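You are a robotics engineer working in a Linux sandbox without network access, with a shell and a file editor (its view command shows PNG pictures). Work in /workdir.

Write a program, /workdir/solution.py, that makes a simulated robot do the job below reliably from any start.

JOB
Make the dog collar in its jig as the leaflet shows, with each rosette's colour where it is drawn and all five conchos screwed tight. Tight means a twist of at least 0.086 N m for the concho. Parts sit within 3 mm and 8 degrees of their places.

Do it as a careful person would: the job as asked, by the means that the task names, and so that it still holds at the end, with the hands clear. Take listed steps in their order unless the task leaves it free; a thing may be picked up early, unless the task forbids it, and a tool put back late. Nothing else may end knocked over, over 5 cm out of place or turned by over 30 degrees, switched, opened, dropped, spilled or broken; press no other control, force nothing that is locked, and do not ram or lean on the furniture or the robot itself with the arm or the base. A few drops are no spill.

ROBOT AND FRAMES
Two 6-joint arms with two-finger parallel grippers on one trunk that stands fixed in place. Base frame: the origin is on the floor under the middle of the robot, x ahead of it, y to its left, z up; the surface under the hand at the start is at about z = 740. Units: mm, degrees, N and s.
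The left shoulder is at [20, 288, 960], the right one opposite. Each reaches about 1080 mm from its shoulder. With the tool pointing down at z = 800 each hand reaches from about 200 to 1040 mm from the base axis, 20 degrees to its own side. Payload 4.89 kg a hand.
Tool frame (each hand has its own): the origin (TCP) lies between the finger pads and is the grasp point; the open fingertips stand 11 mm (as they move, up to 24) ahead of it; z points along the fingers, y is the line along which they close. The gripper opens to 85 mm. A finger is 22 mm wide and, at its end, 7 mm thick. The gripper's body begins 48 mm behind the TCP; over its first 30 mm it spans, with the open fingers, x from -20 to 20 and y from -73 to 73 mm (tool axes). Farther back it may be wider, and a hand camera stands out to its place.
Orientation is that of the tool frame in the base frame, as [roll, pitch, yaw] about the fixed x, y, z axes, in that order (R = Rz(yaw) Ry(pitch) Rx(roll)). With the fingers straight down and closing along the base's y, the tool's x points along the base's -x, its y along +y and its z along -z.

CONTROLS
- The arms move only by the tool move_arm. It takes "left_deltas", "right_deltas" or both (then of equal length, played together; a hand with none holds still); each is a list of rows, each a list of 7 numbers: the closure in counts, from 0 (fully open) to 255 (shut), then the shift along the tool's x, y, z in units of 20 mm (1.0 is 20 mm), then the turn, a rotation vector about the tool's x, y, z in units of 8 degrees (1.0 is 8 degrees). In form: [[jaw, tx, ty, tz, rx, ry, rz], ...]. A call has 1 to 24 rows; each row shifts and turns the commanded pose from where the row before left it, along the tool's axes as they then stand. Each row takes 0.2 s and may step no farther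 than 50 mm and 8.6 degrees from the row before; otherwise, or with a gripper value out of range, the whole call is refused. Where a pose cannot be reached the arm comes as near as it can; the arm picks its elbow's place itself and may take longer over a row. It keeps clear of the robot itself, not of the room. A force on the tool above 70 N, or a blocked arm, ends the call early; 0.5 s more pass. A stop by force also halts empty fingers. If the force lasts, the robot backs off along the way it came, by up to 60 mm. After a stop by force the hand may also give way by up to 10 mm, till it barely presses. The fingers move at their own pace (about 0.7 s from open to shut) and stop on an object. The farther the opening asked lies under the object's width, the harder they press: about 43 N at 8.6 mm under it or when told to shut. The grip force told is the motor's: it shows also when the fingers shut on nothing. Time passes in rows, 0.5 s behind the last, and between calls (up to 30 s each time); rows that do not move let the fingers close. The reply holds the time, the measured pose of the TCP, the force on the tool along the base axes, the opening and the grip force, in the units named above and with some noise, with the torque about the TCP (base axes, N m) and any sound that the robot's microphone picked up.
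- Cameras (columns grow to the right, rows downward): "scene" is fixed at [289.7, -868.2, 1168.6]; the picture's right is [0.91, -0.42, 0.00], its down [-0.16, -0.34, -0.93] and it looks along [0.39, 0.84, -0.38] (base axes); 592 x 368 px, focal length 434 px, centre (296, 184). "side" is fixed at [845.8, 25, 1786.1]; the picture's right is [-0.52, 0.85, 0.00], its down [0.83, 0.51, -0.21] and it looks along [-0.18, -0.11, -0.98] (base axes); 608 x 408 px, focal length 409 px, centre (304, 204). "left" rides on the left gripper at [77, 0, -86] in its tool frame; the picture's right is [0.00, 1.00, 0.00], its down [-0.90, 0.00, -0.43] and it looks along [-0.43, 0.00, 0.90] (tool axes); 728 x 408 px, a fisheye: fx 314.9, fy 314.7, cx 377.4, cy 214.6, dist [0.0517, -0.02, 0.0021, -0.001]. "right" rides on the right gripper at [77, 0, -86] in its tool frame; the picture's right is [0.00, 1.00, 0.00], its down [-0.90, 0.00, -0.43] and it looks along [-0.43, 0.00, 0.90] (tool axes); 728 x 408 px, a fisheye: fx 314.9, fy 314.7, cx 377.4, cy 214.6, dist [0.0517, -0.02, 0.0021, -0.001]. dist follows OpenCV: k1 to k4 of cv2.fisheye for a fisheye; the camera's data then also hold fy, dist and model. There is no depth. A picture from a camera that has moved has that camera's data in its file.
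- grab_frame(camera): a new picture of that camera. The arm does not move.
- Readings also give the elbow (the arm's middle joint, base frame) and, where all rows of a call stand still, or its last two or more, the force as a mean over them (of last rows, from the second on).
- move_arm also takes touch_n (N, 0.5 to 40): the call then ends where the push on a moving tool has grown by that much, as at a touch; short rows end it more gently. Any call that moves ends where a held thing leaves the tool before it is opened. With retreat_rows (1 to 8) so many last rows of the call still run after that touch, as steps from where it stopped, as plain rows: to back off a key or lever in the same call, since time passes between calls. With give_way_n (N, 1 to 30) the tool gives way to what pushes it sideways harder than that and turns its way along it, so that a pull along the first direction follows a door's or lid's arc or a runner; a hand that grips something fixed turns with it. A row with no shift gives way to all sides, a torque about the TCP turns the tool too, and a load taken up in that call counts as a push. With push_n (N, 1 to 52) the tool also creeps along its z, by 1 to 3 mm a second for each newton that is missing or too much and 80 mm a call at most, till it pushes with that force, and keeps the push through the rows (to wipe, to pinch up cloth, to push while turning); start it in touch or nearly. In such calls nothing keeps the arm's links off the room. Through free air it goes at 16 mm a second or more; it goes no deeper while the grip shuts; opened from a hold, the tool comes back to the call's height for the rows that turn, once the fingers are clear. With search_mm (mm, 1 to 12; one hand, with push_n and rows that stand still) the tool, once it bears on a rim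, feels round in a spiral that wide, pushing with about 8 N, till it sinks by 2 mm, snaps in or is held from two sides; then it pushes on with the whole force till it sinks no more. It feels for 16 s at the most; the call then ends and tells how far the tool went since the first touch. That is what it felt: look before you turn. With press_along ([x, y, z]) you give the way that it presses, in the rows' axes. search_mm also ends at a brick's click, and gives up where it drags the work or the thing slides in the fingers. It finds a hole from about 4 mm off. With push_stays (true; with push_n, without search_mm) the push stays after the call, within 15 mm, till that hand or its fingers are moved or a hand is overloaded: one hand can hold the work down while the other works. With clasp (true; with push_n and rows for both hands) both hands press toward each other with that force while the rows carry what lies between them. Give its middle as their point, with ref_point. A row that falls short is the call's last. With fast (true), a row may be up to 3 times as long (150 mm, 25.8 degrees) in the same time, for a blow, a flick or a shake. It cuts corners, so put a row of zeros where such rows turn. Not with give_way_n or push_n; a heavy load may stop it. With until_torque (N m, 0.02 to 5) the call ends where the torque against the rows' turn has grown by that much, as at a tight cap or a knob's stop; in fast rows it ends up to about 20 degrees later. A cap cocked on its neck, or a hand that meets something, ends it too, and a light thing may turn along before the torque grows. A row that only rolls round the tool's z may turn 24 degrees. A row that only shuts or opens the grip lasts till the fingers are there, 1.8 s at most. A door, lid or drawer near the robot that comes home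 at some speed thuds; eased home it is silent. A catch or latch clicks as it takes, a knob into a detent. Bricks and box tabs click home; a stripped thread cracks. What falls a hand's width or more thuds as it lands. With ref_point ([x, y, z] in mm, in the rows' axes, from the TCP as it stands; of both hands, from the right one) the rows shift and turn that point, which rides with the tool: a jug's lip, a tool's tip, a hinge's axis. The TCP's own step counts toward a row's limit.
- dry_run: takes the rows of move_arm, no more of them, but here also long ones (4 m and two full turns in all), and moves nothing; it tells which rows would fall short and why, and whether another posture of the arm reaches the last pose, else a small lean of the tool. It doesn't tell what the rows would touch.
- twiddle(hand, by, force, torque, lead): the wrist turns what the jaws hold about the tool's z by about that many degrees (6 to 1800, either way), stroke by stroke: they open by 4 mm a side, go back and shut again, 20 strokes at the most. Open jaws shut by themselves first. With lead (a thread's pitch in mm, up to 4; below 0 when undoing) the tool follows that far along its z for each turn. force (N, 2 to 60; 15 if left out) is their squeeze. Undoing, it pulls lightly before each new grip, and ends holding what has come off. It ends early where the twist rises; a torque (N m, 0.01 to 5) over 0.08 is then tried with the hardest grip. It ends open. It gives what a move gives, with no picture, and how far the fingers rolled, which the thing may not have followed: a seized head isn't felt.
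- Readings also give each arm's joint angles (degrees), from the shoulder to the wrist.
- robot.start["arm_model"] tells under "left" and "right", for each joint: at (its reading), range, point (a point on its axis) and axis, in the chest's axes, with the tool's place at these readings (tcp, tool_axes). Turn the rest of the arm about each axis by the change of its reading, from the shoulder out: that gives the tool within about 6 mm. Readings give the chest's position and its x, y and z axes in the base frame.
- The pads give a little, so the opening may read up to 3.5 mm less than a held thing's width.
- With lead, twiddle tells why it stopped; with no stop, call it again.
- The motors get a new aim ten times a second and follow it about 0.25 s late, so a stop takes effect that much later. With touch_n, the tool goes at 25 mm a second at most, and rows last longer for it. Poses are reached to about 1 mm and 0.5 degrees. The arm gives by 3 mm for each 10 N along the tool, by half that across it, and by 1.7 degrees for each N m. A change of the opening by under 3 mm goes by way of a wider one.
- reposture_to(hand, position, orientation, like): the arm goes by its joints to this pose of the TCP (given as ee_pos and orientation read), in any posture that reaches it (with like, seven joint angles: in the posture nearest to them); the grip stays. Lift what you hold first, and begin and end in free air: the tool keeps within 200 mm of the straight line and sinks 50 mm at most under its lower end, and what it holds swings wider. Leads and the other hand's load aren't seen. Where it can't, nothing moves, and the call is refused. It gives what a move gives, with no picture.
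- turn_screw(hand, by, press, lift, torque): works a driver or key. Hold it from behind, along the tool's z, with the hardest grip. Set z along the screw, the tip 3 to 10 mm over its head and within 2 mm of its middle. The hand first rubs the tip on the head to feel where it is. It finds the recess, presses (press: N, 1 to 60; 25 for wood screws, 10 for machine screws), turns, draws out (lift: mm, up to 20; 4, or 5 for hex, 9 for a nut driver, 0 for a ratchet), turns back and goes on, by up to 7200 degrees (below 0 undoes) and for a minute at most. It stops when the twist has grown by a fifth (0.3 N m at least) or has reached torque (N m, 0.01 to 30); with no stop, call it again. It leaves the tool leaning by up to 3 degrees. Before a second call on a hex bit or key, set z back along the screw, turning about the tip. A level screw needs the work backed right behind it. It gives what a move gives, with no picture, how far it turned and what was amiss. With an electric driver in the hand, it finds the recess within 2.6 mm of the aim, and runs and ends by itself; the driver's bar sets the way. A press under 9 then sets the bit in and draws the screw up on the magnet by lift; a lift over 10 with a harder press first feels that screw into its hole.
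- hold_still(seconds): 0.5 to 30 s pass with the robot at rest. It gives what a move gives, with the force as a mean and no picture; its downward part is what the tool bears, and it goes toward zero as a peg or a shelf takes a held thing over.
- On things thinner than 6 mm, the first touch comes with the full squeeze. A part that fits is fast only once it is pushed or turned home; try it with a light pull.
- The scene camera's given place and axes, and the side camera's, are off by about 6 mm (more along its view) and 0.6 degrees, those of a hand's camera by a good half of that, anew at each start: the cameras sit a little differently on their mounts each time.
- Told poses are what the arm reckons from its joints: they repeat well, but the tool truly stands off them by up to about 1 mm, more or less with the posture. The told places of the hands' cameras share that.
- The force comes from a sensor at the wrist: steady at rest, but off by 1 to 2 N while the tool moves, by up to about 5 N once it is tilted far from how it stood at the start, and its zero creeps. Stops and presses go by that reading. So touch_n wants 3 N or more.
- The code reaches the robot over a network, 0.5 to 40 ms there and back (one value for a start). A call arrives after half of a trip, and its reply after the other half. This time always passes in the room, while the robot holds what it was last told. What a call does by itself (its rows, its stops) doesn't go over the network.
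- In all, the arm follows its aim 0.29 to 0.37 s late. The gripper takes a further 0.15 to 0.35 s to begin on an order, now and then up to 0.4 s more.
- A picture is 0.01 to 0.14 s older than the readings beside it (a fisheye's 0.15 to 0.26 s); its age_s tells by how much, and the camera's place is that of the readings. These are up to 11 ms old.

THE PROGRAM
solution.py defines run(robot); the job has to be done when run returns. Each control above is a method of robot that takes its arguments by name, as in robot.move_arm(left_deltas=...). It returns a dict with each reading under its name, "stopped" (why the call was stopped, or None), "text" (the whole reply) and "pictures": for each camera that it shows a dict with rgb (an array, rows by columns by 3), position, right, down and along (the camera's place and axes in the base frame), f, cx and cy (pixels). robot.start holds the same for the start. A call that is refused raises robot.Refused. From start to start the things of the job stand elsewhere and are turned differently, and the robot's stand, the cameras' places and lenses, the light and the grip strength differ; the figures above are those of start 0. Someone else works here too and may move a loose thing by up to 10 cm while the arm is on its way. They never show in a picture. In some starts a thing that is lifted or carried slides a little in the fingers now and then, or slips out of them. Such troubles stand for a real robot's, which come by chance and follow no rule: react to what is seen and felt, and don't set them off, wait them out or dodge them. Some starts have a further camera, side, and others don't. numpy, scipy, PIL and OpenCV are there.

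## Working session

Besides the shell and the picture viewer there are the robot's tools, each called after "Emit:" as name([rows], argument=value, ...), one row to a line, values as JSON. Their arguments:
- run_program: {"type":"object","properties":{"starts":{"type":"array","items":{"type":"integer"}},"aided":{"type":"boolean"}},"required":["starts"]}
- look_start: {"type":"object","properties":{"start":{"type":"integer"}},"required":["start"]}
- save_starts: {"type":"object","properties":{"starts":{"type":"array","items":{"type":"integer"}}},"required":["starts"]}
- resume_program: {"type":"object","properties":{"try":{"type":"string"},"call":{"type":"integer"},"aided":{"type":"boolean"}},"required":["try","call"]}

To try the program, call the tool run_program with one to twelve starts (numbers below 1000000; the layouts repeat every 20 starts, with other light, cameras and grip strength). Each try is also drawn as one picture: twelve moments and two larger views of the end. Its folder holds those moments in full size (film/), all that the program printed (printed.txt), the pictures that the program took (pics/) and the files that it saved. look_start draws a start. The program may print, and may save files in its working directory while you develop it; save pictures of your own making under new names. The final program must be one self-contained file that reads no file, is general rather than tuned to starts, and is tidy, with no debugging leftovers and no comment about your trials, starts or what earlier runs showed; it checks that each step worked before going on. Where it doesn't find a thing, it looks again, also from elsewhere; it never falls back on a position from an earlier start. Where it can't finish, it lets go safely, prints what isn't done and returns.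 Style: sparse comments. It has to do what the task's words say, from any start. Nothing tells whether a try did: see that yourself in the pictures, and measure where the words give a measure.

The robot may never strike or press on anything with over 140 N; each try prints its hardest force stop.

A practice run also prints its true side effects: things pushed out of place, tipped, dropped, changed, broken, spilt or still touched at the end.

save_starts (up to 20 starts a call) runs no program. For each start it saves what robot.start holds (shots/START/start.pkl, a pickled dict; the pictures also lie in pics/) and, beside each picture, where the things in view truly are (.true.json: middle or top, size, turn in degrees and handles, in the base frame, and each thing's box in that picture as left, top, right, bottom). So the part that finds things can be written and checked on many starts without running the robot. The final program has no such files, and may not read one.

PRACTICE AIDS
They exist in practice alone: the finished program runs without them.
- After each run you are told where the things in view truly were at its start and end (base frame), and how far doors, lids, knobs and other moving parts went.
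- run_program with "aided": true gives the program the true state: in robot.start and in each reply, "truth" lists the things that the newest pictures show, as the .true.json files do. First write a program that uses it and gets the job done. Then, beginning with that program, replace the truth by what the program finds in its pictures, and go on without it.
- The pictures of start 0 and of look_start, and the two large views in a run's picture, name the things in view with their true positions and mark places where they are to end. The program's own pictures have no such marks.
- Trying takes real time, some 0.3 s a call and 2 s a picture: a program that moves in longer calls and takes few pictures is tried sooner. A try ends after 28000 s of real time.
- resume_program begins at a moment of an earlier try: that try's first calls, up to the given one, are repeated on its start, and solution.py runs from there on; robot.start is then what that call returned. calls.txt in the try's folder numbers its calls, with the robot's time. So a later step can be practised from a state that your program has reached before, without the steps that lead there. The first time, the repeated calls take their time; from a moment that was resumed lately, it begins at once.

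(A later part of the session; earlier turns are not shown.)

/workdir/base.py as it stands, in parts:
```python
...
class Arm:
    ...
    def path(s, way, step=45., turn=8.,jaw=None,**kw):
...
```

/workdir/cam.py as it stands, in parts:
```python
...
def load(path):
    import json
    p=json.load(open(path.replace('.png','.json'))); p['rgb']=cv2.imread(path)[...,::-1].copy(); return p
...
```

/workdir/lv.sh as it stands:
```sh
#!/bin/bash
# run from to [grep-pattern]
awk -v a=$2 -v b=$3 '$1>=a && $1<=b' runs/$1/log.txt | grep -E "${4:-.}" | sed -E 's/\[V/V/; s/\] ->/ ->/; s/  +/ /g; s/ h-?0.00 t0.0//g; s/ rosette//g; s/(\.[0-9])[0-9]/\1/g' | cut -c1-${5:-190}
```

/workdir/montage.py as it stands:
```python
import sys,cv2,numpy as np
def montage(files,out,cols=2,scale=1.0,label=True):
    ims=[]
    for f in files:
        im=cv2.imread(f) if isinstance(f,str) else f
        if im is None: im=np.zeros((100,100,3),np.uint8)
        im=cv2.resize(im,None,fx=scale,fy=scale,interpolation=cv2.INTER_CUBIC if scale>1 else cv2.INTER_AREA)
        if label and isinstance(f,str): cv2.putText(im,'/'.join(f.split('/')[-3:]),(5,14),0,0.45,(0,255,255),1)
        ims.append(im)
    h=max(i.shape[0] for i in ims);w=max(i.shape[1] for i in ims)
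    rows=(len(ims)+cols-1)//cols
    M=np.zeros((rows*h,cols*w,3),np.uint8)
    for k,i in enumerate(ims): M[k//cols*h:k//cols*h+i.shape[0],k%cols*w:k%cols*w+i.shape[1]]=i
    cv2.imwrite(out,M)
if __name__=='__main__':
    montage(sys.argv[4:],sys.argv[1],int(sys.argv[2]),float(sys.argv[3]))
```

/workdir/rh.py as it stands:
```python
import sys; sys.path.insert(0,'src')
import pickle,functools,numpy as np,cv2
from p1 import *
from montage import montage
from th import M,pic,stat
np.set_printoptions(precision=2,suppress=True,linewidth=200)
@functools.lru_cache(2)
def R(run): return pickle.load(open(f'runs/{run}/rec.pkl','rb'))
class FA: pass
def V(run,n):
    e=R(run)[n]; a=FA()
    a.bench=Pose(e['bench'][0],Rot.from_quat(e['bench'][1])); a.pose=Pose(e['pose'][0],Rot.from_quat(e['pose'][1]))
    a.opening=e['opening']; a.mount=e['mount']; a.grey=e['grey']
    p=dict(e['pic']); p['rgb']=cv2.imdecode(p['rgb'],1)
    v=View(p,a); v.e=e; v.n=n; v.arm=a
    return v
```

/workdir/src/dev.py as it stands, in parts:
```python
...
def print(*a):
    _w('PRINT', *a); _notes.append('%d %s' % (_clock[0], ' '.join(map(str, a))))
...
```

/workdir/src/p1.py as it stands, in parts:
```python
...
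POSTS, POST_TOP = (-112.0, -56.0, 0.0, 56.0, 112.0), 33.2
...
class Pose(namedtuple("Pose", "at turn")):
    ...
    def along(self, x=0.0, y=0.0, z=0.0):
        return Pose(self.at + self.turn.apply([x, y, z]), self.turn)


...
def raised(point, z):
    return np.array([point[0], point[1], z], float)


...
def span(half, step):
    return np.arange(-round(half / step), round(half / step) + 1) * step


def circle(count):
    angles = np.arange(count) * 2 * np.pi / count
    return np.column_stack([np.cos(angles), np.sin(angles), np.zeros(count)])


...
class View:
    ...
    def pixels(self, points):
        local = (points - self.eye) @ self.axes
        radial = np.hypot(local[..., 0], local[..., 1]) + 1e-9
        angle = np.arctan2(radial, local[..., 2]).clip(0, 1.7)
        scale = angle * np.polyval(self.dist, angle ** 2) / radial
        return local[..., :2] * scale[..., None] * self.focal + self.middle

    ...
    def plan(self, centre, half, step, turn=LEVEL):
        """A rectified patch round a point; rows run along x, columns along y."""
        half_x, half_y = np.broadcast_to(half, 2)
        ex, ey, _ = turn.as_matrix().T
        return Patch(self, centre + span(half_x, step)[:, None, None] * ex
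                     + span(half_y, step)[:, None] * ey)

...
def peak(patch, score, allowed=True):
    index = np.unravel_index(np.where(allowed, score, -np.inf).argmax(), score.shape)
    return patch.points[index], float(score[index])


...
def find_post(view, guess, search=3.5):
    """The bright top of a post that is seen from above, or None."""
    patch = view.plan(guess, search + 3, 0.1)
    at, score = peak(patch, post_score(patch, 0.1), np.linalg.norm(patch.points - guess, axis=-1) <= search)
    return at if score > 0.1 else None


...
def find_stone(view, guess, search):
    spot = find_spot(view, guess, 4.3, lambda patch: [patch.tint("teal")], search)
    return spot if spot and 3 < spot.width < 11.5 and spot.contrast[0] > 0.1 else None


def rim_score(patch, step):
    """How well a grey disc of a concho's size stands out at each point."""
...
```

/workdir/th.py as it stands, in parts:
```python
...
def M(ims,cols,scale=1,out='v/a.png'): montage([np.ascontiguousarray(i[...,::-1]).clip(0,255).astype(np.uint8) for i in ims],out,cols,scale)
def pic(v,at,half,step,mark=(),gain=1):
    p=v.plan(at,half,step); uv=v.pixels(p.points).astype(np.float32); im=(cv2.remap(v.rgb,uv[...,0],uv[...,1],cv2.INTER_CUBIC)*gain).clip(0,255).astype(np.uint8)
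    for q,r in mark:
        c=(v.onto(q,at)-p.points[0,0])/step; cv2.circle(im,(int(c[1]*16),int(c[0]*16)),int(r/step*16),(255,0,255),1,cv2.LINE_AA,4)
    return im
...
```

```bash
cd /workdir && ./lv.sh 014_start4 130 480 "TRUTH|SEARCH|lower|TEXT|settle|thread|held|measure_posts" 190 | head -70
```

```text
 143.1 measure_posts [left -90 -> P([1.1, -0.4, 0.0] h-0.0 t0.0)
 155.9 lower True 31.2 P([84.8, -0.2, 31.2] h-90.1 t0.1) 38.5
 160.8 TRUTH face [22,0,48] y-90 t0
 160.8 fit_held_strip V25 P([21.4, -0.3, 49.0] h-0.0 t0.1) -> P([21.4, -0.6, 49.0] h-0.0 t0.1)
 168.9 settle [-0.2 0.2 -0.2] 0.1
 170.9 lower False 40.9 P([1.2, -0.5, 54.0] h-89.9 t0.1) 28.1
 175.6 TEXT 112 ['the left tool went since the first touch: [-1.0, 0.0, -14.3]', 'stopped in row 3 (left hand): it sank and bears again, or is held from two sides; the commanded pose is now 
 175.6 SEARCH P([0.2, -0.5, 39.7] h-90.3 t0.1)
 177.3 thread [left P([-0.1, 0.0, 21.1] h-90.0 t0.0) P([1.1, -0.4, 0.0] h-0.0 t0.0) 13.4 4 -> True
 183.0 TRUTH face [1,0,18] y-90 t0
 191.8 measure_posts [left -90 -> P([0.5, -0.5, 0.0] h-0.0 t0.0)
 203.5 lower True 31.8 P([145.2, -0.3, 31.7] h-89.8 t0.2) 25.2
 208.9 TRUTH inlay[23,0,46] y-90 t0
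 208.9 fit_held_strip V30 P([22.3, 0.2, 46.3] h0.2 t0.1) -> P([22.3, 0.1, 46.2] h0.2 t0.1)
 214.8 settle [ 0.2 -0.2 -0. ] 0.1
 216.9 lower False 45.1 P([0.9, -1.1, 54.6] h-89.9 t0.2) 14.8
 221.0 TEXT 141 ['the left tool went since the first touch: [-0.8, -0.2, -10.4]', 'stopped in row 3 (left hand): it sank and bears again, or is held from two sides; the commanded pose is now
 221.0 SEARCH P([-0.1, -1.2, 43.9] h-90.1 t1.3)
 222.2 thread [left P([0.3, -0.0, 21.8] h-90.0 t0.0) P([0.5, -0.5, 0.0] h-0.0 t0.0) 9.9 4 -> True
 228.0 TRUTH inlay[1,-1,20] y-90 t0
 255.8 lower True 29.5 P([-30.3, 329.4, 29.2] h-14.6 t0.0) 50.4
 263.4 TRUTH large[74,-131,51] y-79 t1
 271.4 settle [-0.2 0.3 -0.5] -0.0
 273.8 lower True 44.8 P([1.4, -112.7, 45.4] h-25.3 t0.1) 37.7
 275.1 thread [left P([0.7, -0.2, 20.2] h-25.2 t0.1) P([0.3, -112.5, 33.2]) 8.7 2.5 -> True
 279.2 TRUTH large[1,-112,23] y-93 t0
 297.5 lower True 29.5 P([39.7, -260.0, 29.7] h-14.8 t0.0) 50.4
 303.8 TRUTH large[74,-76,50] y-89 t1
 307.6 settle [-0.2 -0.2 0.1] -0.2
 310.1 lower True 45.2 P([0.1, -56.5, 45.1] h-16.2 t0.1) 37.7
 311.3 thread [right P([-0.1, 0.0, 20.6] h-16.0 t0.1) P([0.4, -56.4, 33.2]) 8.7 2.5 -> True
 315.1 TRUTH large[1,-57,23] y-81 t0
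 333.1 lower True 29.5 P([39.7, 259.9, 29.8] h-14.7 t0.0) 50.4
 339.9 TRUTH large[75,-19,50] y-90 t1
 343.9 settle [-0.1 -0.1 0.3] -0.2
 346.3 lower True 45.5 P([0.3, -0.4, 45.8] h-15.6 t0.2) 38.5
 347.5 thread [left P([-0.1, -0.1, 21.0] h-15.3 t0.1) P([0.3, -0.7, 33.2]) 8.7 2.5 -> True
 351.3 TRUTH large[1,0,23] y-89 t0
 369.6 lower True 29.5 P([39.8, -329.7, 29.7] h14.7 t0.2) 49.7
 377.0 TRUTH large[75,76,51] y-90 t0
 380.8 settle [-0.3 0.2 0.7] -0.0
 383.2 lower True 45.2 P([0.4, 56.0, 46.1] h14.5 t0.1) 38.5
 384.9 thread [right P([-0.2, 0.0, 20.6] h14.6 t0.1) P([0.4, 55.7, 33.2]) 8.7 2.5 -> True
 388.6 TRUTH large[1,56,23] y-103 t0
 407.1 lower True 29.5 P([115.1, 330.0, 29.5] h-14.8 t0.0) 49.7
 413.5 TRUTH large[75,93,50] y-90 t1
 423.5 settle [-0.2 0.2 -0. ] -0.2
 425.5 lower False 45.2 P([-2.6, 113.5, 53.1] h-15.5 t0.2) 38.5
 430.7 TEXT 290 ['the left tool went since the first touch: [1.7, -1.7, -8.8]', 'stopped in row 3 (left hand): it sank and bears again, or is held from two sides; the commanded pose is now t
 430.7 SEARCH P([-0.9, 111.7, 44.3] h-15.5 t0.2)
 431.9 thread [left P([0.3, 0.0, 20.7] h-15.2 t0.2) P([-2.5, 113.7, 33.2]) 8.7 2.5 -> True
 435.7 TRUTH large[-1,112,23] y-89 t0
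 452.7 lower True 30.6 P([-30.6, -329.5, 30.2] h-14.8 t0.1) 40.3
 458.7 TRUTH small[75,-133,50] y-90 t1
 466.6 settle [-0.2 -0.2 -0.2] -0.0
 468.5 lower True 49.3 P([-0.3, -111.7, 49.2] h-15.5 t0.1) 28.9
 469.7 thread [right P([-0.5, -0.0, 21.2] h-15.5 t0.1) P([0.2, -111.7, 33.2]) 5.2 2.5 -> True
 473.5 TRUTH small[0,-112,26] y-89 t0
```

```bash
cd /workdir && grep -il "crack" runs/*/log.txt runs/*/printed.txt 2>/dev/null | head; ls runs | cut -c1-3 | uniq -c | tr '\n' ' '; echo; ./lv.sh 014_start4 0 200 "find_post|mount|measure_posts" 150;  ./lv.sh 014_start4 400 440 "find_post" 150; ./lv.sh 014_start8 700 1010 "TRUTH|SEARCH|lower|TEXT|settle|thread|find_post|PRINT|fit_concho|pick_up|closed" 200
```

```text
      1 002       3 003       1 004       1 005       1 006       1 007       1 008       1 009       8 010      12 012       2 013       8 014 
 11.7 find_post_row V1 P([-2.0, 60.0, 16.0]) -> [-3. 52. 33.2]
 15.3 find_post V2 [ 0. -112. 33.2] 9 -> [ 0.6 -111.9 33.2]
 19.7 find_post V3 [ 0. 112. 33.2] 9 -> [ 0.3 112.3 33.2]
 19.7 measure_posts [left 0 -> P([0.4, 0.2, 0.0] h0.0 t0.0)
 63.2 mount [3.7, -32.1, -107.2, -0.2, 0.1, -0.2] P([532.4, 52.2, 751.3] h0.0 t0.0)
 67.6 find_post V11 [ 0. -112. 33.2] 6.0 -> [ 3.2 -108.7 33.2]
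 71.2 find_post V12 [ 0. 112. 33.2] 6.0 -> [ 3.1 115.5 33.2]
 71.2 measure_posts [left 0 -> P([3.1, 3.4, 0.0] h0.0 t0.0)
 120.2 mount [0.6, -31.9, -118.6, -0.3, -0.4, -0.2] P([535.6, 55.6, 751.2] h0.1 t0.0)
 124.5 find_post V20 [ 0. -112. 33.2] 6.0 -> [ -1.4 -112.6 33.2]
 128.1 find_post V21 [ 0. 112. 33.2] 6.0 -> [ -0.9 111.4 33.2]
 128.1 measure_posts [right 0 -> P([-1.1, -0.6, 0.0] h-0.1 t0.0)
 139.5 find_post V22 [ 0. -112. 33.2] 6.0 -> [ 1.1 -112.4 33.2]
 143.1 find_post V23 [ 0. 112. 33.2] 6.0 -> [ 1.2 111.5 33.2]
 143.1 measure_posts [left -90 -> P([1.1, -0.4, 0.0] h-0.0 t0.0)
 188.2 find_post V27 [ 0. -112. 33.2] 6.0 -> [ 0.4 -112.7 33.2]
 191.8 find_post V28 [ 0. 112. 33.2] 6.0 -> [ 0.6 111.6 33.2]
 191.8 measure_posts [left -90 -> P([0.5, -0.5, 0.0] h-0.0 t0.0)
 413.5 find_post V52 [ 0. 112. 33.2] 4.5 -> [ -2.5 113.7 33.2]
 435.7 find_post V53 [ 0. 112. 33.2] 5 -> [ -1.7 116.4 33.2]
 706.8 fit_concho [V92 V93 V94] [173.3 334.8 8.6] -> P([171.7, 334.9, 5.1])
 712.4 lower True 25.6 P([172.0, 334.7, 25.3] h-0.2 t0.1) 32.0
 714.9 closed 21.2
 714.9 pick_up [left concho P([171.7, 334.9, 0.0]) 0 0 -> P([0.2, 0.0, 25.2] h-0.2 t0.1)
 718.4 TRUTH conch[77,112,48] y32 t0
 718.4 find_post V95 [ 0. 112. 33.2] 4.5 -> [ -0.2 111.9 33.2]
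 724.4 settle [-0.1 0. -0.4] 0.0
 725.9 lower False 52.4 P([1.9, 111.0, 58.3] h-0.2 t0.1) 21.2
 736.4 TEXT 523 ['the left tool went since the first touch: [-0.6, -0.4, -3.7]', 'stopped in row 3 (left hand): it sank and bears again, or is held from two sides; the commanded pose is now the measur
 736.4 SEARCH P([1.5, 110.5, 54.5] h-0.2 t0.1)
 737.8 thread [left P([2.2, 0.5, 25.2] h-0.2 t0.1) P([-0.2, 111.9, 33.2]) 6 1.6 -> True
 804.2 TRUTH large[0,111,23] y-100 t0 large[0,-57,23] y-88 t0 small[0,111,26] y-104 t0 conch[0,112,33] y11 t0
 818.3 fit_concho [V97 V98 V99] [ 34.3 387.1 -3.4] -> P([33.7, 387.3, -6.2])
 826.3 lower True 13.6 P([34.0, 387.0, 13.1] h-90.0 t0.1) 32.0
 828.7 closed 21.6
 828.7 pick_up [left concho P([33.7, 387.3, -12.0]) -90 0 -> P([0.3, -0.0, 25.1] h-90.0 t0.1)
 833.4 TRUTH conch[77,56,48] y-80 t0
 833.4 find_post V100 [ 0. 56. 33.2] 4.5 -> [-0.1 55.6 33.2]
 837.2 settle [-0.2 0.2 0.2] -0.3
 838.9 lower False 52.3 P([1.1, 55.4, 56.7] h-0.6 t0.3) 21.2
 843.7 TEXT 595 ['the left tool went since the first touch: [-1.0, -0.9, -0.4]', 'stopped in row 3 (left hand): it sank and bears again, or is held from two sides; the commanded pose is now the measur
 843.7 SEARCH P([-0.1, 54.5, 54.8] h-2.1 t0.3)
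 844.9 thread [left P([1.5, 0.5, 25.1] h-0.3 t0.1) P([-0.1, 55.6, 33.2]) 6 1.6 -> True
 907.7 TRUTH conch[0,56,33] y-90 t0
 926.9 fit_concho [V102 V103 V104] [ 84.5 -250.2 8.6] -> P([85.3, -249.2, 5.3])
 932.5 lower True 25.6 P([84.7, -249.4, 25.4] h-0.0 t0.0) 32.0
 935.0 closed 22.0
 935.0 pick_up [right concho P([85.3, -249.2, 0.0]) 0 0 -> P([-0.6, 0.0, 25.4] h-0.0 t0.0)
 936.9 TEXT 655 ['stopped in row 7 (right hand): the held thing left the tool; the commanded pose is now the measured one']
 936.9 PRINT concho 3: it slipped out
 942.3 TRUTH conch[86,-225,5] y79 t0
 987.8 fit_concho [V113 V114 V115] [13.9 65.7 24.6] -> None
1007.8 fit_concho [V116 V117 V118] [ 85.4 -226.5 8.6] -> P([86.3, -224.7, 5.2])
```

```bash
cd /workdir && cat > t1.py <<'E'
from rh import *
r='014_start4'
ims=[pic(V(r,n),np.array([0,y,33.2]),9,0.06,[(np.array(q),1.7)]) for n,y,q in ((52,112,(-2.5,113.7,33.2)),(53,112,(-1.7,116.4,33.2)),(22,-112,(1.1,-112.4,33.2)),(23,112,(1.2,111.5,33.2)),(28,112,(.6,111.6,33.2)))]
r='014_start8'
for n in (95,100):
    v=V(r,n); g=v.tool.along(z=25.2-8.6).at; s=find_stone(v,g,10); print(g,s.at,s.width)
    ims.append(pic(v,g,18,0.12,[(s.at,4.3),(g,0.3)]))
r='014_start0'
for n,e in enumerate(R(r)):
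    if 'place_concho' in e['by'] and len(ims)<10:
        v=V(r,n); g=v.tool.along(z=25.2-8.6).at; s=find_stone(v,g,10); print(g,s.at,s.width)
        ims.append(pic(v,g,18,0.12,[(s.at,4.3),(g,0.3)]))
M(ims,5)
E
python3 t1.py
```

```text
[ 77.53 111.8   52.2 ] [ 75.3  112.39  52.2 ] 5.768956009077263
[76.9  56.23 52.1 ] [75.35 56.75 52.1 ] 6.166849125405259
[ 77.08 112.33  52.6 ] [ 76.5 112.6  52.6] 7.859500242819144
[76.5  56.03 52.1 ] [76.02 55.85 52.1 ] 8.141756115945547
[  77.28 -111.46   51.9 ] [  77.91 -111.26   51.9 ] 6.37458372564614
```

View /workdir/v/a.png

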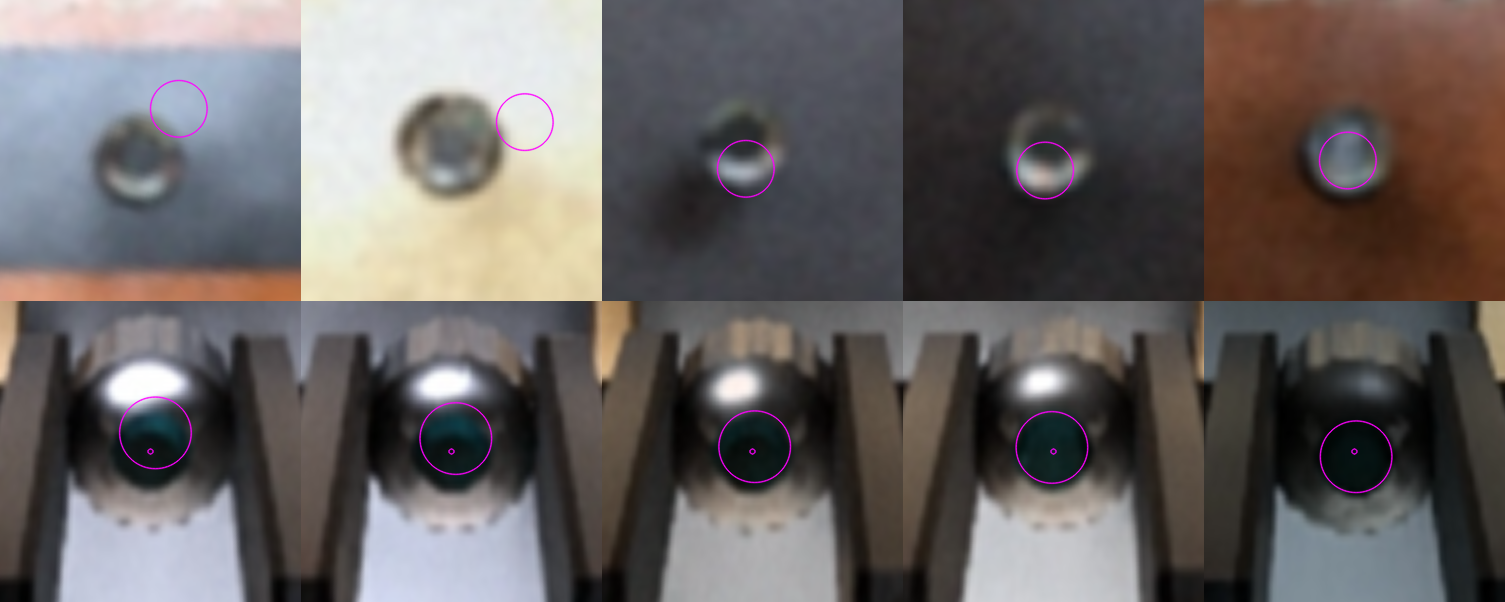

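```bash
cd /workdir && for s in 0 1 3 4 8 10 12 18; do echo "s$s: $(grep TRUTH runs/014_start$s/log.txt | grep -oE "[a-z ]{5}\[[0-9-]+,[0-9-]+,(3[6-9]|[4-9][0-9])\] y[0-9-]+ t[0-9]+" | sed -E 's/(.)....\[([0-9-]+),[0-9-]+,([0-9]+)\] y([0-9-]+) t/\1\2,\3,y\4,t/' | tr '\n' ' ')"; done; ./lv.sh 014_start10 1100 1440 "TRUTH|SEARCH|lower|TEXT|PRINT|fit_concho|pick_up|closed|leads|right_c" 200
```

```text
s0: f22,48,y-90,t0 i22,46,y-90,t0 l75,50,y-90,t1 l75,50,y-89,t0 l74,50,y-90,t0 l75,50,y-90,t1 l75,50,y-90,t0 s74,49,y-90,t1 s74,50,y-90,t1 s76,50,y-83,t4 s74,50,y-90,t0 s75,49,y-90,t1 c77,49,y65,t0 c76,48,y159,t0 c78,49,y21,t1 c77,48,y-158,t0 
s1: f23,47,y-90,t0 i22,46,y-90,t0 l76,51,y-90,t0 l75,50,y-90,t1 l75,50,y-91,t0 l75,49,y-90,t0 l75,51,y-90,t1 s75,49,y-90,t1 s74,49,y-90,t1 s74,50,y-90,t1 s74,49,y-90,t1 s75,48,y-90,t1 c77,48,y69,t0 c76,48,y-103,t0 c76,48,y102,t0 c77,47,y-69,t0 
s3: f22,48,y-90,t0 i22,46,y-90,t0 l76,50,y-90,t1 l76,50,y-90,t1 l75,50,y-89,t1 l74,50,y-89,t0 l74,50,y-91,t1 s74,49,y-90,t1 s75,48,y-89,t1 s75,49,y-91,t1 s75,49,y-90,t1 s74,49,y-90,t1 c77,47,y-121,t0 c76,48,y24,t0 c76,48,y-112,t0 c77,48,y178,t0 
s4: f22,48,y-90,t0 i23,46,y-90,t0 l74,51,y-79,t1 l74,50,y-89,t1 l75,50,y-90,t1 l75,51,y-90,t0 l75,50,y-90,t1 s75,50,y-90,t1 s75,48,y-90,t1 s75,50,y-83,t1 s74,49,y-90,t1 s75,50,y-90,t1 c76,48,y-22,t0 c77,48,y-115,t0 c76,48,y-159,t0 c77,48,y-51,t0 
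s8: f22,47,y-90,t0 i22,46,y-90,t0 l75,49,y-90,t1 l75,50,y-90,t1 l74,51,y-90,t0 l74,51,y-90,t1 l75,50,y-90,t1 s75,49,y-90,t1 s75,49,y-89,t1 s74,49,y-90,t1 s76,50,y-90,t1 s75,50,y-90,t1 c77,48,y32,t0 c77,48,y-80,t0 c77,48,y111,t0 c77,49,y22,t0 
s10: f22,47,y-90,t0 i22,46,y-90,t0 l75,49,y-90,t1 l75,50,y-89,t1 l76,50,y-90,t0 l75,50,y-90,t1 l75,50,y-90,t1 s75,49,y-73,t1 s75,50,y-99,t1 s75,49,y-90,t1 s75,50,y-92,t4 s75,49,y-90,t1 c77,48,y102,t0 c76,48,y66,t0 c79,48,y156,t0 c76,48,y111,t0 
s12: f22,48,y-90,t0 i22,46,y-90,t0 l77,50,y-90,t1 l74,50,y-91,t1 l75,50,y-90,t1 l74,49,y-90,t0 l75,51,y-90,t0 s74,49,y-90,t1 s74,50,y-90,t0 s74,50,y-90,t1 s74,49,y-90,t1 s75,49,y-90,t1 c77,48,y-33,t0 c77,48,y-23,t0 c78,49,y104,t0 c77,47,y-88,t0 
s18: f22,48,y-90,t0 i23,46,y-90,t0 l76,50,y-90,t1 l74,50,y-150,t1 l76,51,y-90,t0 l74,49,y-90,t1 l76,50,y-90,t0 s75,49,y-90,t1 s75,49,y-90,t0 s75,49,y-91,t1 s75,48,y-90,t1 s75,50,y-90,t0 c77,49,y-79,t0 c77,49,y-169,t0 c78,48,y-112,t0 c77,48,y-92,t0 
1111.4 fit_concho [V108 V109 V110] [ 38.7 261.1 8.6] -> None
1123.7 fit_concho [V111 V112 V113] [-31.7 330.8 8.6] -> None
1136.1 fit_concho [V114 V115 V116] [ 38. 330.8 8.6] -> None
1171.5 leads [L([14.0, -67.0] 1.1 concho) L([206.0, 55.0] 0.2 concho) L([-30.0, 261.0] 0.0 concho) L([39.0, 261.0] 0.0 concho) L([-32.0, 332.0] 0.0 concho)]
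1184.9 fit_concho [V125 V126 V127] [ 14. -67.4 24.6] -> P([11.2, -60.6, 19.2])
1189.1 lower False 41.6 P([11.7, -60.4, 58.7] h-44.9 t0.1) 31.9
1189.1 PRINT concho 5: the fingers found no room beside the concho
1226.6 leads [L([2.0, 97.0] 1.1 concho) L([-10.0, 115.0] 1.1 concho) L([14.0, -67.0] 1.1 concho) L([205.0, 55.0] 0.1 concho) L([-33.0, 260.0] 0.0 concho) L([38.0, 258.0] 0.0 concho) L([-32.0, 332.0] 0
1239.0 fit_concho [V136 V137 V138] [ 2. 96.7 24.6] -> P([2.8, 103.3, 21.7] h115.0 t30.0)
1245.7 lower False 40.5 P([0.4, 109.1, 48.3] h-64.9 t0.2) 31.9
1245.7 PRINT concho 5: the fingers found no room beside the concho
1284.3 leads [L([13.0, -68.0] 1.1 concho) L([205.0, 55.0] 0.1 concho) L([-30.0, 262.0] 0.0 concho) L([39.0, 261.0] 0.0 concho)]
1297.2 fit_concho [V147 V148 V149] [ 13.4 -68. 24.6] -> None
1317.9 fit_concho [V150 V151 V152] [205.5 54.5 -3.4] -> P([205.7, 54.8, -7.2] h-180.0 t0.0)
1323.3 lower True 14.3 P([206.7, 54.9, 14.7] h-0.1 t0.2) 31.9
1325.7 closed 20.4
1325.7 pick_up [left concho P([205.7, 54.8, -12.0]) 0 0 -> P([1.0, -0.0, 26.6] h-0.1 t0.2)
1332.3 lower False 20.6 P([95.4, 189.2, 26.7] h-90.1 t0.2) 20.4
1340.4 lower False 23.2 P([94.5, 203.9, 25.8] h-89.6 t34.8) 30.8
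1343.6 closed 20.4
1350.5 lower False 16.1 P([95.1, 169.0, 26.1] h-89.9 t54.8) 20.4
1353.0 right_concho [left V150 P([205.7, 54.8, -7.2] h-180.0 t0.0) [ 95. 190. 0.] -> None
1359.8 TRUTH conch[96,191,10] y179 t88
1368.1 fit_concho [V153 V154 V155] [ 95. 190. 8.6] -> P([94.8, 192.6, 10.7] h90.0 t80.0)
1376.0 lower True 29.5 P([95.4, 191.3, 30.2] h-90.1 t0.2) 32.5
1378.3 closed 20.4
1378.3 pick_up [left concho P([94.8, 190.9, 3.4]) -90.0 0 -> P([-0.4, -0.0, 26.7] h-90.1 t0.2)
1387.4 lower False 15.1 P([95.2, 175.1, 24.0] h-90.0 t49.8) 20.4
1390.6 right_concho [left V153 P([94.8, 192.6, 10.7] h90.0 t80.0) [ 95. 190. 0.] -> None
1397.3 TRUTH conch[96,185,5] y156 t0
1405.6 fit_concho [V156 V157 V158] [ 95. 190. 8.6] -> P([95.9, 184.2, 5.2])
1411.2 lower True 25.6 P([96.1, 184.7, 26.2] h45.0 t0.1) 31.6
1413.7 closed 20.4
1413.7 pick_up [left concho P([95.9, 184.2, 0.0]) 45 0 -> P([0.5, -0.0, 26.1] h45.0 t0.1)
1417.2 TRUTH conch[76,56,48] y111 t0
1427.2 lower False 53.3 P([0.5, 54.0, 56.0] h0.2 t0.3) 20.4
```

```bash
cd /workdir && for s in 0 1 3 4 8 10 12 18; do echo "== $s"; grep -E "leads.*concho" runs/014_start$s/log.txt | sed -E 's/ concho\)//g; s/L\(//g; s/\.0([],])/\1/g' | cut -c1-260; grep -E "fit_concho" runs/014_start$s/log.txt | grep -c None; done; ./lv.sh 014_start10 600 1112 "fit_concho|PRINT"; ./lv.sh 014_start18 680 720 "TRUTH|SEARCH|lower|TEXT|settle|thread|find_post|pick_up" 170;  ./lv.sh 014_start1 950 985 "TRUTH|SEARCH|lower|TEXT|settle|thread|find_post|pick_up" 170
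```

```text
== 0
 680.6 leads [[268, -198] 2.06 [1, -437] 1.88 [201, 89] 1.82 [174, 304] 1.62 [209, -7] 0.34 [39, 261] 0.06 [-30, 261] 0.04]
0
== 1
 639.3 leads [[213, 189] 1.93 [-41, -24] 1.64 [-90, -135] 1.49 [-113, 117] 1.37 [-87, 16] 1.32 [-35, -2] 0.03]
0
== 3
 629.9 leads [[245, -295] 2.08 [206, 194] 1.93 [70, -187] 1.79 [-91, 281] 1.57 [-97, 167] 1.35]
0
== 4
 640.0 leads [[149, 382] 1.96 [205, 303] 1.93 [194, -72] 1.83 [92, -266] 1.74 [-125, 133] 0.15]
0
== 8
 691.0 leads [[84, -250] 1.85 [173, 335] 1.66 [-44, -54] 1.43 [34, 387] 1.40 [-107, 36] 0.17 [-32, 260] 0.07 [39, 260] 0.06 [40, 328] 0.05]
 974.5 leads [[85, -226] 1.78 [-44, -55] 1.37 [14, 66] 1.10 [-107, 35] 0.16 [-31, 261] 0.06 [39, 261] 0.05 [39, 331] 0.04]
1
== 10
 655.0 leads [[223, 203] 1.89 [195, -413] 1.71 [-90, -405] 1.36 [-122, -103] 1.15 [205, 55] 0.17 [-32, 260] 0.06 [39, 261] 0.05 [-32, 331] 0.05 [38, 331] 0.05]
1171.5 leads [[14, -67] 1.10 [206, 55] 0.21 [-30, 261] 0.05 [39, 261] 0.04 [-32, 332] 0.03]
1226.6 leads [[2, 97] 1.18 [-10, 115] 1.15 [14, -67] 1.11 [205, 55] 0.17 [-33, 260] 0.04 [38, 258] 0.04 [-32, 332] 0.03]
1284.3 leads [[13, -68] 1.10 [205, 55] 0.14 [-30, 262] 0.04 [39, 261] 0.04]
6
== 12
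 637.5 leads [[208, -197] 2.01 [205, 264] 1.91 [205, 86] 1.89 [87, -235] 1.75 [-54, -48] 1.68]
0
== 18
 668.4 leads [[192, -268] 1.94 [207, 361] 1.66 [211, 180] 1.58 [196, 18] 1.58 [-75, 429] 1.10 [-30, 259] 0.04 [-31, 331] 0.04 [39, 331] 0.04 [-33, -258] 0.03 [38, 259] 0.03]
0
 670.7 fit_concho [V82 V83 V84] [223. 202.7 -3.4] -> P([222.8, 202.9, -6.8])
 781.1 fit_concho [V87 V88 V89] [ 195.2 -412.6 -3.4] -> P([194.9, -412.1, -6.3])
 880.6 fit_concho [V92 V93 V94] [ -90.3 -405. -3.4] -> P([-91.0, -403.8, -5.1])
 975.4 fit_concho [V97 V98 V99] [-122.4 -102.6 -3.4] -> P([-121.1, -101.6, -4.7])
1086.3 fit_concho [V102 V103 V104] [205.3 54.5 -3.4] -> None
1099.0 fit_concho [V105 V106 V107] [-32.4 260.3 8.6] -> None
1111.4 fit_concho [V108 V109 V110] [ 38.7 261.1 8.6] -> None
 690.4 lower True 13.6 P([205.8, 360.1, 13.2] h-0.0 t0.1) 31.7
 692.8 pick_up [left concho P([205.7, 360.3, -12.0]) 0 0 -> P([0.0, 0.0, 25.1] h-0.0 t0.1)
 696.7 TRUTH conch[77,113,49] y-79 t0
 696.7 find_post V88 [ 0. 112. 33.2] 4.5 -> [ 0. 111.6 33.2]
 704.9 settle [-0.1 0.1 0.1] -0.1
 706.6 lower False 52.3 P([0.7, 110.8, 57.2] h-0.1 t0.2) 21.4
 711.2 TEXT 496 ['the left tool went since the first touch: [-1.7, 0.4, 0.4]', 'stopped in row 3 (left hand): it sank and bears again, or is held from two sides; the comm
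 711.2 SEARCH P([-1.2, 111.4, 55.6] h-0.3 t0.6)
 712.5 thread [left P([0.7, 0.9, 25.1] h-0.0 t0.1) P([0.0, 111.6, 33.2]) 6 1.6 -> True
 960.3 lower True 25.6 P([-44.8, -23.2, 25.3] h-0.0 t0.2) 32.0
 962.5 pick_up [right concho P([-41.6, -22.8, 0.0]) 0 4 -> P([-3.2, 0.0, 25.3] h-0.0 t0.2)
 965.8 find_post V100 [ 0. -112. 33.2] 4.5 -> [ 0.3 -113.3 33.2]
 973.6 settle [ 0.2 -0.3 0.3] 0.1
 975.4 lower False 52.6 P([-2.4, -113.5, 57.8] h0.0 t0.3) 20.3
 979.6 TEXT 703 ['the right tool went since the first touch: [-1.2, -1.6, 0.0]', 'stopped in row 3 (right hand): it sank and bears again, or is held from two sides; the c
 979.6 SEARCH P([-3.7, -115.2, 55.6] h0.0 t0.4)
 980.8 thread [right P([-3.0, -0.1, 25.3] h-0.0 t0.2) P([0.3, -113.3, 33.2]) 6 1.6 -> True
```

```bash
cd /workdir && cat > t2.py <<'E'
from rh import *
import glob,os
D=[]
for r in sorted(os.path.basename(p) for p in glob.glob('runs/01[3-9]_*')):
    seen=set()
    for n,e in enumerate(R(r)):
        if 'calibrate' in e['by']: seen.add(e['side'])
        if e['side'] in seen and ({'sight_post','measure_posts'}&set(e['by']) or e['by'][-2]=='add_rosette'):
            v=V(r,n)
            y=min(POSTS,key=lambda y:abs(y-v.eye[1]))
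            p=v.plan(np.array([0,y,POST_TOP]),12,0.1)
            uv=v.pixels(p.points).astype(np.float32); im=cv2.remap(v.rgb,uv,None,cv2.INTER_CUBIC).clip(0,255)
            D.append(dict(r=r,n=n,side=e['side'],by=e['by'][-4:-1],y=y,im=im.astype(np.uint8),old=find_post(v,np.array([0,y,POST_TOP]),4.5),eye=v.eye))
pickle.dump(D,open('v/posts.pkl','wb')); print(len(D))
E
python3 t2.py; cat > t1.py <<'E'
from rh import *
D=pickle.load(open('v/posts.pkl','rb'))
rng=np.random.default_rng(0)
M([D[i]['im'][60:181,60:181] for i in sorted(rng.choice(len(D),72,replace=False))],12)
M([pic(V('014_start10',n),np.array([205.5,54.7,-7.]),35,0.2) for n in (102,103,104,150)],4,out='v/b.png')
E
python3 t1.py
```

```text
338
```

View /workdir/v/a.png

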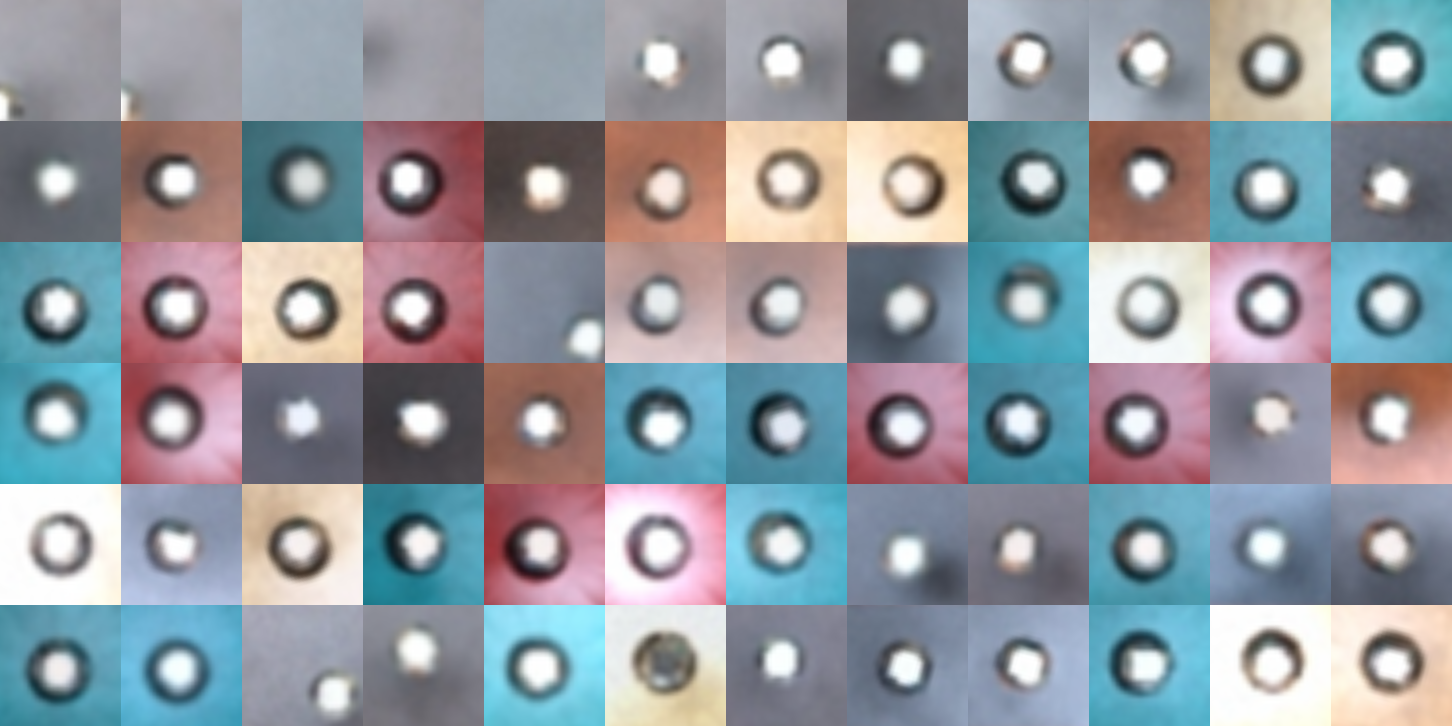

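View /workdir/v/b.png

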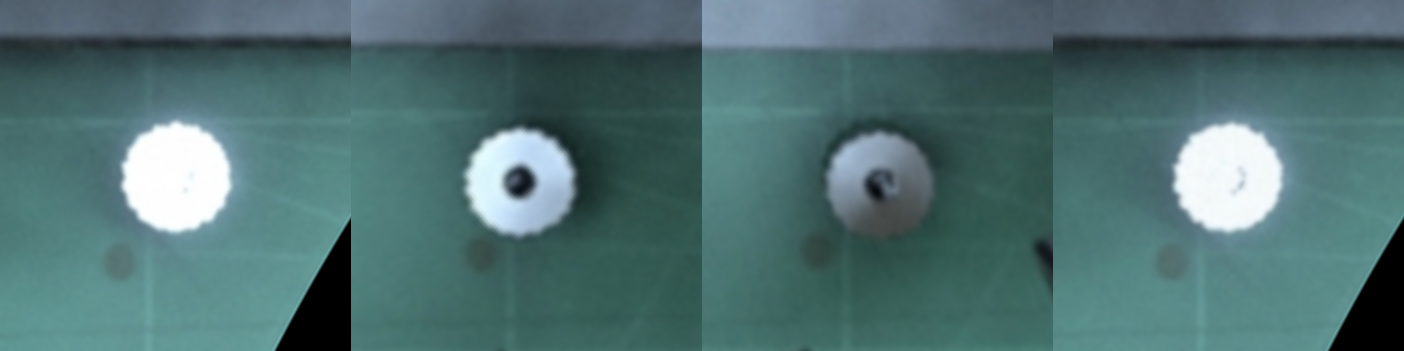

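```bash
cd /workdir && cat > t1.py <<'E'
from rh import *
D=pickle.load(open('v/posts.pkl','rb'))
step=0.1
def rings(light,inner,outer,eps):
    rows,cols=np.gradient(cv2.GaussianBlur(light,(0,0),2),step)
    g=rows+1j*cols; t=g**2/(abs(g)**2+eps**2)
    k=span(outer,step)[:,None]+1j*span(outer,step)
    ker=np.where((abs(k)>inner)&(abs(k)<outer),np.exp(2j*np.angle(k)),0); ker/=abs(ker).sum()
    return cv2.filter2D(t.real,-1,ker.real)+cv2.filter2D(t.imag,-1,ker.imag)
xx,yy=np.meshgrid(span(12,step),span(12,step),indexing='ij')
for inner,outer,eps in ((1.2,2.9,0.15),(1.2,2.9,0.3),(1.3,2.5,0.2),(1.2,3.3,0.2)):
    E=[];N=[]
    for d in D:
        L=np.log(d['im'].astype(np.float32)+10).mean(-1)
        s=rings(L,inner,outer,eps); m=np.hypot(xx,yy)<6
        i=np.unravel_index(np.where(m,s,-9).argmax(),s.shape); d['new']=np.array([xx[i],yy[i]]); d['s']=s[i]
        far=(np.hypot(xx-xx[i],yy-yy[i])>2)&(np.hypot(xx,yy)<9); d['n']=s[far].max()
        if d['old'] is not None and not(d['r']=='013_start22' and d['n']<38 and d['s']<0.3): E.append(np.r_[d['new']-(d['old'][:2]-[0,d['y']]),d['s'],d['n']])
    E=np.array(E); print(inner,outer,eps,np.median(E,0),np.percentile(abs(E[:,:2]),[68,95],axis=0).ravel(),np.sort(E[:,2])[:12],np.sort(E[:,3])[-4:])
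inner,outer,eps=1.2,2.9,0.2
for d in D:
    L=np.log(d['im'].astype(np.float32)+10).mean(-1)
    s=rings(L,inner,outer,eps); i=np.unravel_index(np.where(np.hypot(xx,yy)<6,s,-9).argmax(),s.shape); d['new']=np.array([xx[i],yy[i]]); d['s']=s[i]
    d['e']=9 if d['old'] is None else np.linalg.norm(d['new']-(d['old'][:2]-[0,d['y']]))
W=sorted([d for d in D if d['s']>0.2],key=lambda d:-d['e']*(d['r'][:3]!='013'))[:32]
ims=[]
for d in W:
    im=cv2.resize(d['im'][60:181,60:181],None,fx=1.5,fy=1.5,interpolation=cv2.INTER_CUBIC)
    for q,c,r in ((d['new'],(0,255,0),2.6),(None if d['old'] is None else d['old'][:2]-[0,d['y']],(255,0,255),0.25)):
        if q is not None: cv2.circle(im,(int((q[1]+6)*15*16),int((q[0]+6)*15*16)),int(r*15*16),c,1,cv2.LINE_AA,4)
    cv2.putText(im,'%s %.2f'%(d['r'][9:],d['s']),(2,12),0,0.45,(255,255,0)); ims.append(im)
M(ims,8)
v=[V('014_start10',n) for n in (102,103,104)]
g=np.array([205.3,54.5,-3.4]); print([find_stone(x,g,14) for x in v])
patch = v[0].plan(raised(g, -9), 28, 0.3); print(peak(patch, rim_score(patch, 0.3), np.linalg.norm(patch.points - g, axis=-1) < 14))
E
python3 t1.py
```

```text
1.2 2.9 0.15 [-0.1   0.    0.73  0.18] [0.2 0.2 0.4 0.4] [0.38 0.38 0.39 0.41 0.43 0.45 0.48 0.48 0.49 0.5  0.5  0.5 ] [0.36 0.38 0.44 0.46]
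1.2 2.9 0.3 [-0.1   0.    0.61  0.13] [0.2 0.2 0.4 0.4] [0.29 0.29 0.31 0.31 0.32 0.32 0.33 0.35 0.36 0.38 0.39 0.39] [0.25 0.26 0.26 0.3 ]
1.3 2.5 0.2 [0.   0.   0.79 0.12] [0.1 0.1 0.3 0.2] [0.36 0.37 0.39 0.42 0.42 0.45 0.46 0.48 0.51 0.52 0.52 0.56] [0.36 0.37 0.39 0.4 ]
1.2 3.3 0.2 [0.   0.   0.68 0.1 ] [0.1 0.1 0.3 0.3] [0.27 0.33 0.34 0.35 0.35 0.36 0.37 0.37 0.39 0.4  0.41 0.41] [0.23 0.29 0.3  0.31]
[None, None, None]
(array([205.9,  55.1,  -9. ]), 0.030072228983044624)
```

View /workdir/v/a.png

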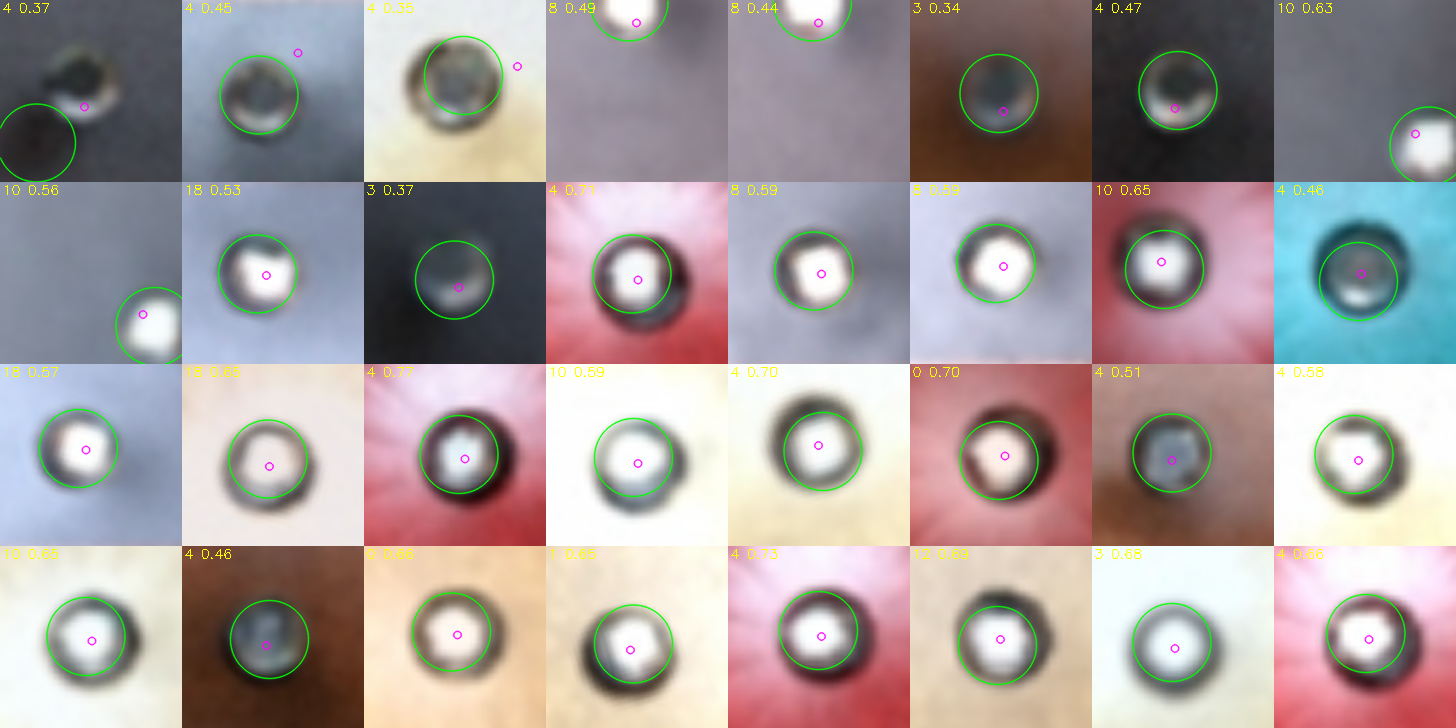

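```bash
cd /workdir && cat > t1.py <<'E'
from rh import *
D=[d for d in pickle.load(open('v/posts.pkl','rb')) if not(d['r']=='013_start22' and d['n']<38)]
step=0.1
def rings(light,inner,mid,outer,eps,hp):
    rows,cols=np.gradient(cv2.GaussianBlur(light,(0,0),2)-(cv2.GaussianBlur(light,(0,0),hp) if hp else 0),step)
    g=rows+1j*cols; t=g**2/(abs(g)**2+eps**2)
    k=span(outer,step)[:,None]+1j*span(outer,step)
    ker=np.interp(abs(k),[inner-.4,inner+.4,mid,outer],[0,1,1,0])*np.exp(2j*np.angle(k)); ker/=abs(ker).sum()
    return cv2.filter2D(t.real,-1,ker.real)+cv2.filter2D(t.imag,-1,ker.imag)
xx,yy=np.meshgrid(span(12,step),span(12,step),indexing='ij')
def ev(key):
    G={}
    for d in D:
        if d[key] is not None and d['by'][1]!='measure_posts': G.setdefault((d['r'],d['side'],d['y']),[]).append(d[key])
    df=np.concatenate([np.linalg.norm(np.diff(g,axis=0),axis=1) for g in G.values() if len(g)>1])
    return np.percentile(df,[50,75,90,97]),df.mean().round(3)
for d in D: d['o']=None if d['old'] is None else d['old'][:2]-[0,d['y']]
print(ev('o'))
for P in ((1.2,2.6,3.8,0.3,0),(1.2,2.6,3.8,0.2,15),(1.2,2.2,3.4,0.2,15),(1.2,2.2,3.4,0.3,0),(1.2,3.2,4.0,0.25,0),(1.2,2.0,3.0,0.2,15),(1.2,3.2,4.0,0.15,15)):
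    for d in D:
        L=np.log(d['im'].astype(np.float32)+10).mean(-1)
        s=rings(L,*P); m=np.hypot(xx,yy)<7
        i=np.unravel_index(np.where(m,s,-9).argmax(),s.shape); d['new']=np.array([xx[i],yy[i]]); d['s']=s[i]
        far=(np.hypot(xx-xx[i],yy-yy[i])>2)&(np.hypot(xx,yy)<9); d['f']=s[far].max()
    print(P,*ev('new'),np.sort([d['s'] for d in D])[:4],np.sort([d['f'] for d in D])[-3:],np.sort([d['s']/d['f'] for d in D])[:3])
E
python3 t1.py
```

```text
(array([0.36, 0.67, 1.58, 4.21]), np.float64(0.711))
(1.2, 2.6, 3.8, 0.3, 0) [0.41 0.67 1.38 4.33] 0.721 [0.23 0.24 0.24 0.25] [0.18 0.19 0.22] [1.08 1.72 1.9 ]
(1.2, 2.6, 3.8, 0.2, 15) [0.42 0.71 1.36 4.39] 0.742 [0.27 0.27 0.28 0.29] [0.17 0.17 0.18] [2.49 2.98 3.11]
(1.2, 2.2, 3.4, 0.2, 15) [0.41 0.71 1.4  4.34] 0.724 [0.26 0.28 0.31 0.33] [0.22 0.23 0.23] [1.7  1.82 2.11]
(1.2, 2.2, 3.4, 0.3, 0) [0.4  0.64 1.53 4.25] 0.705 [0.26 0.28 0.3  0.31] [0.22 0.24 0.26] [1.2  1.38 1.43]
(1.2, 3.2, 4.0, 0.25, 0) [0.42 0.7  1.47 4.58] 0.767 [0.19 0.21 0.23 0.23] [0.19 0.2  0.21] [1.15 1.39 1.5 ]
(1.2, 2.0, 3.0, 0.2, 15) [0.36 0.67 1.46 4.28] 0.713 [0.28 0.29 0.29 0.31] [0.22 0.24 0.26] [1.31 1.43 1.47]
(1.2, 3.2, 4.0, 0.15, 15) [0.45 0.71 1.42 4.37] 0.754 [0.26 0.26 0.28 0.29] [0.2  0.21 0.21] [2.19 2.58 2.76]
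```

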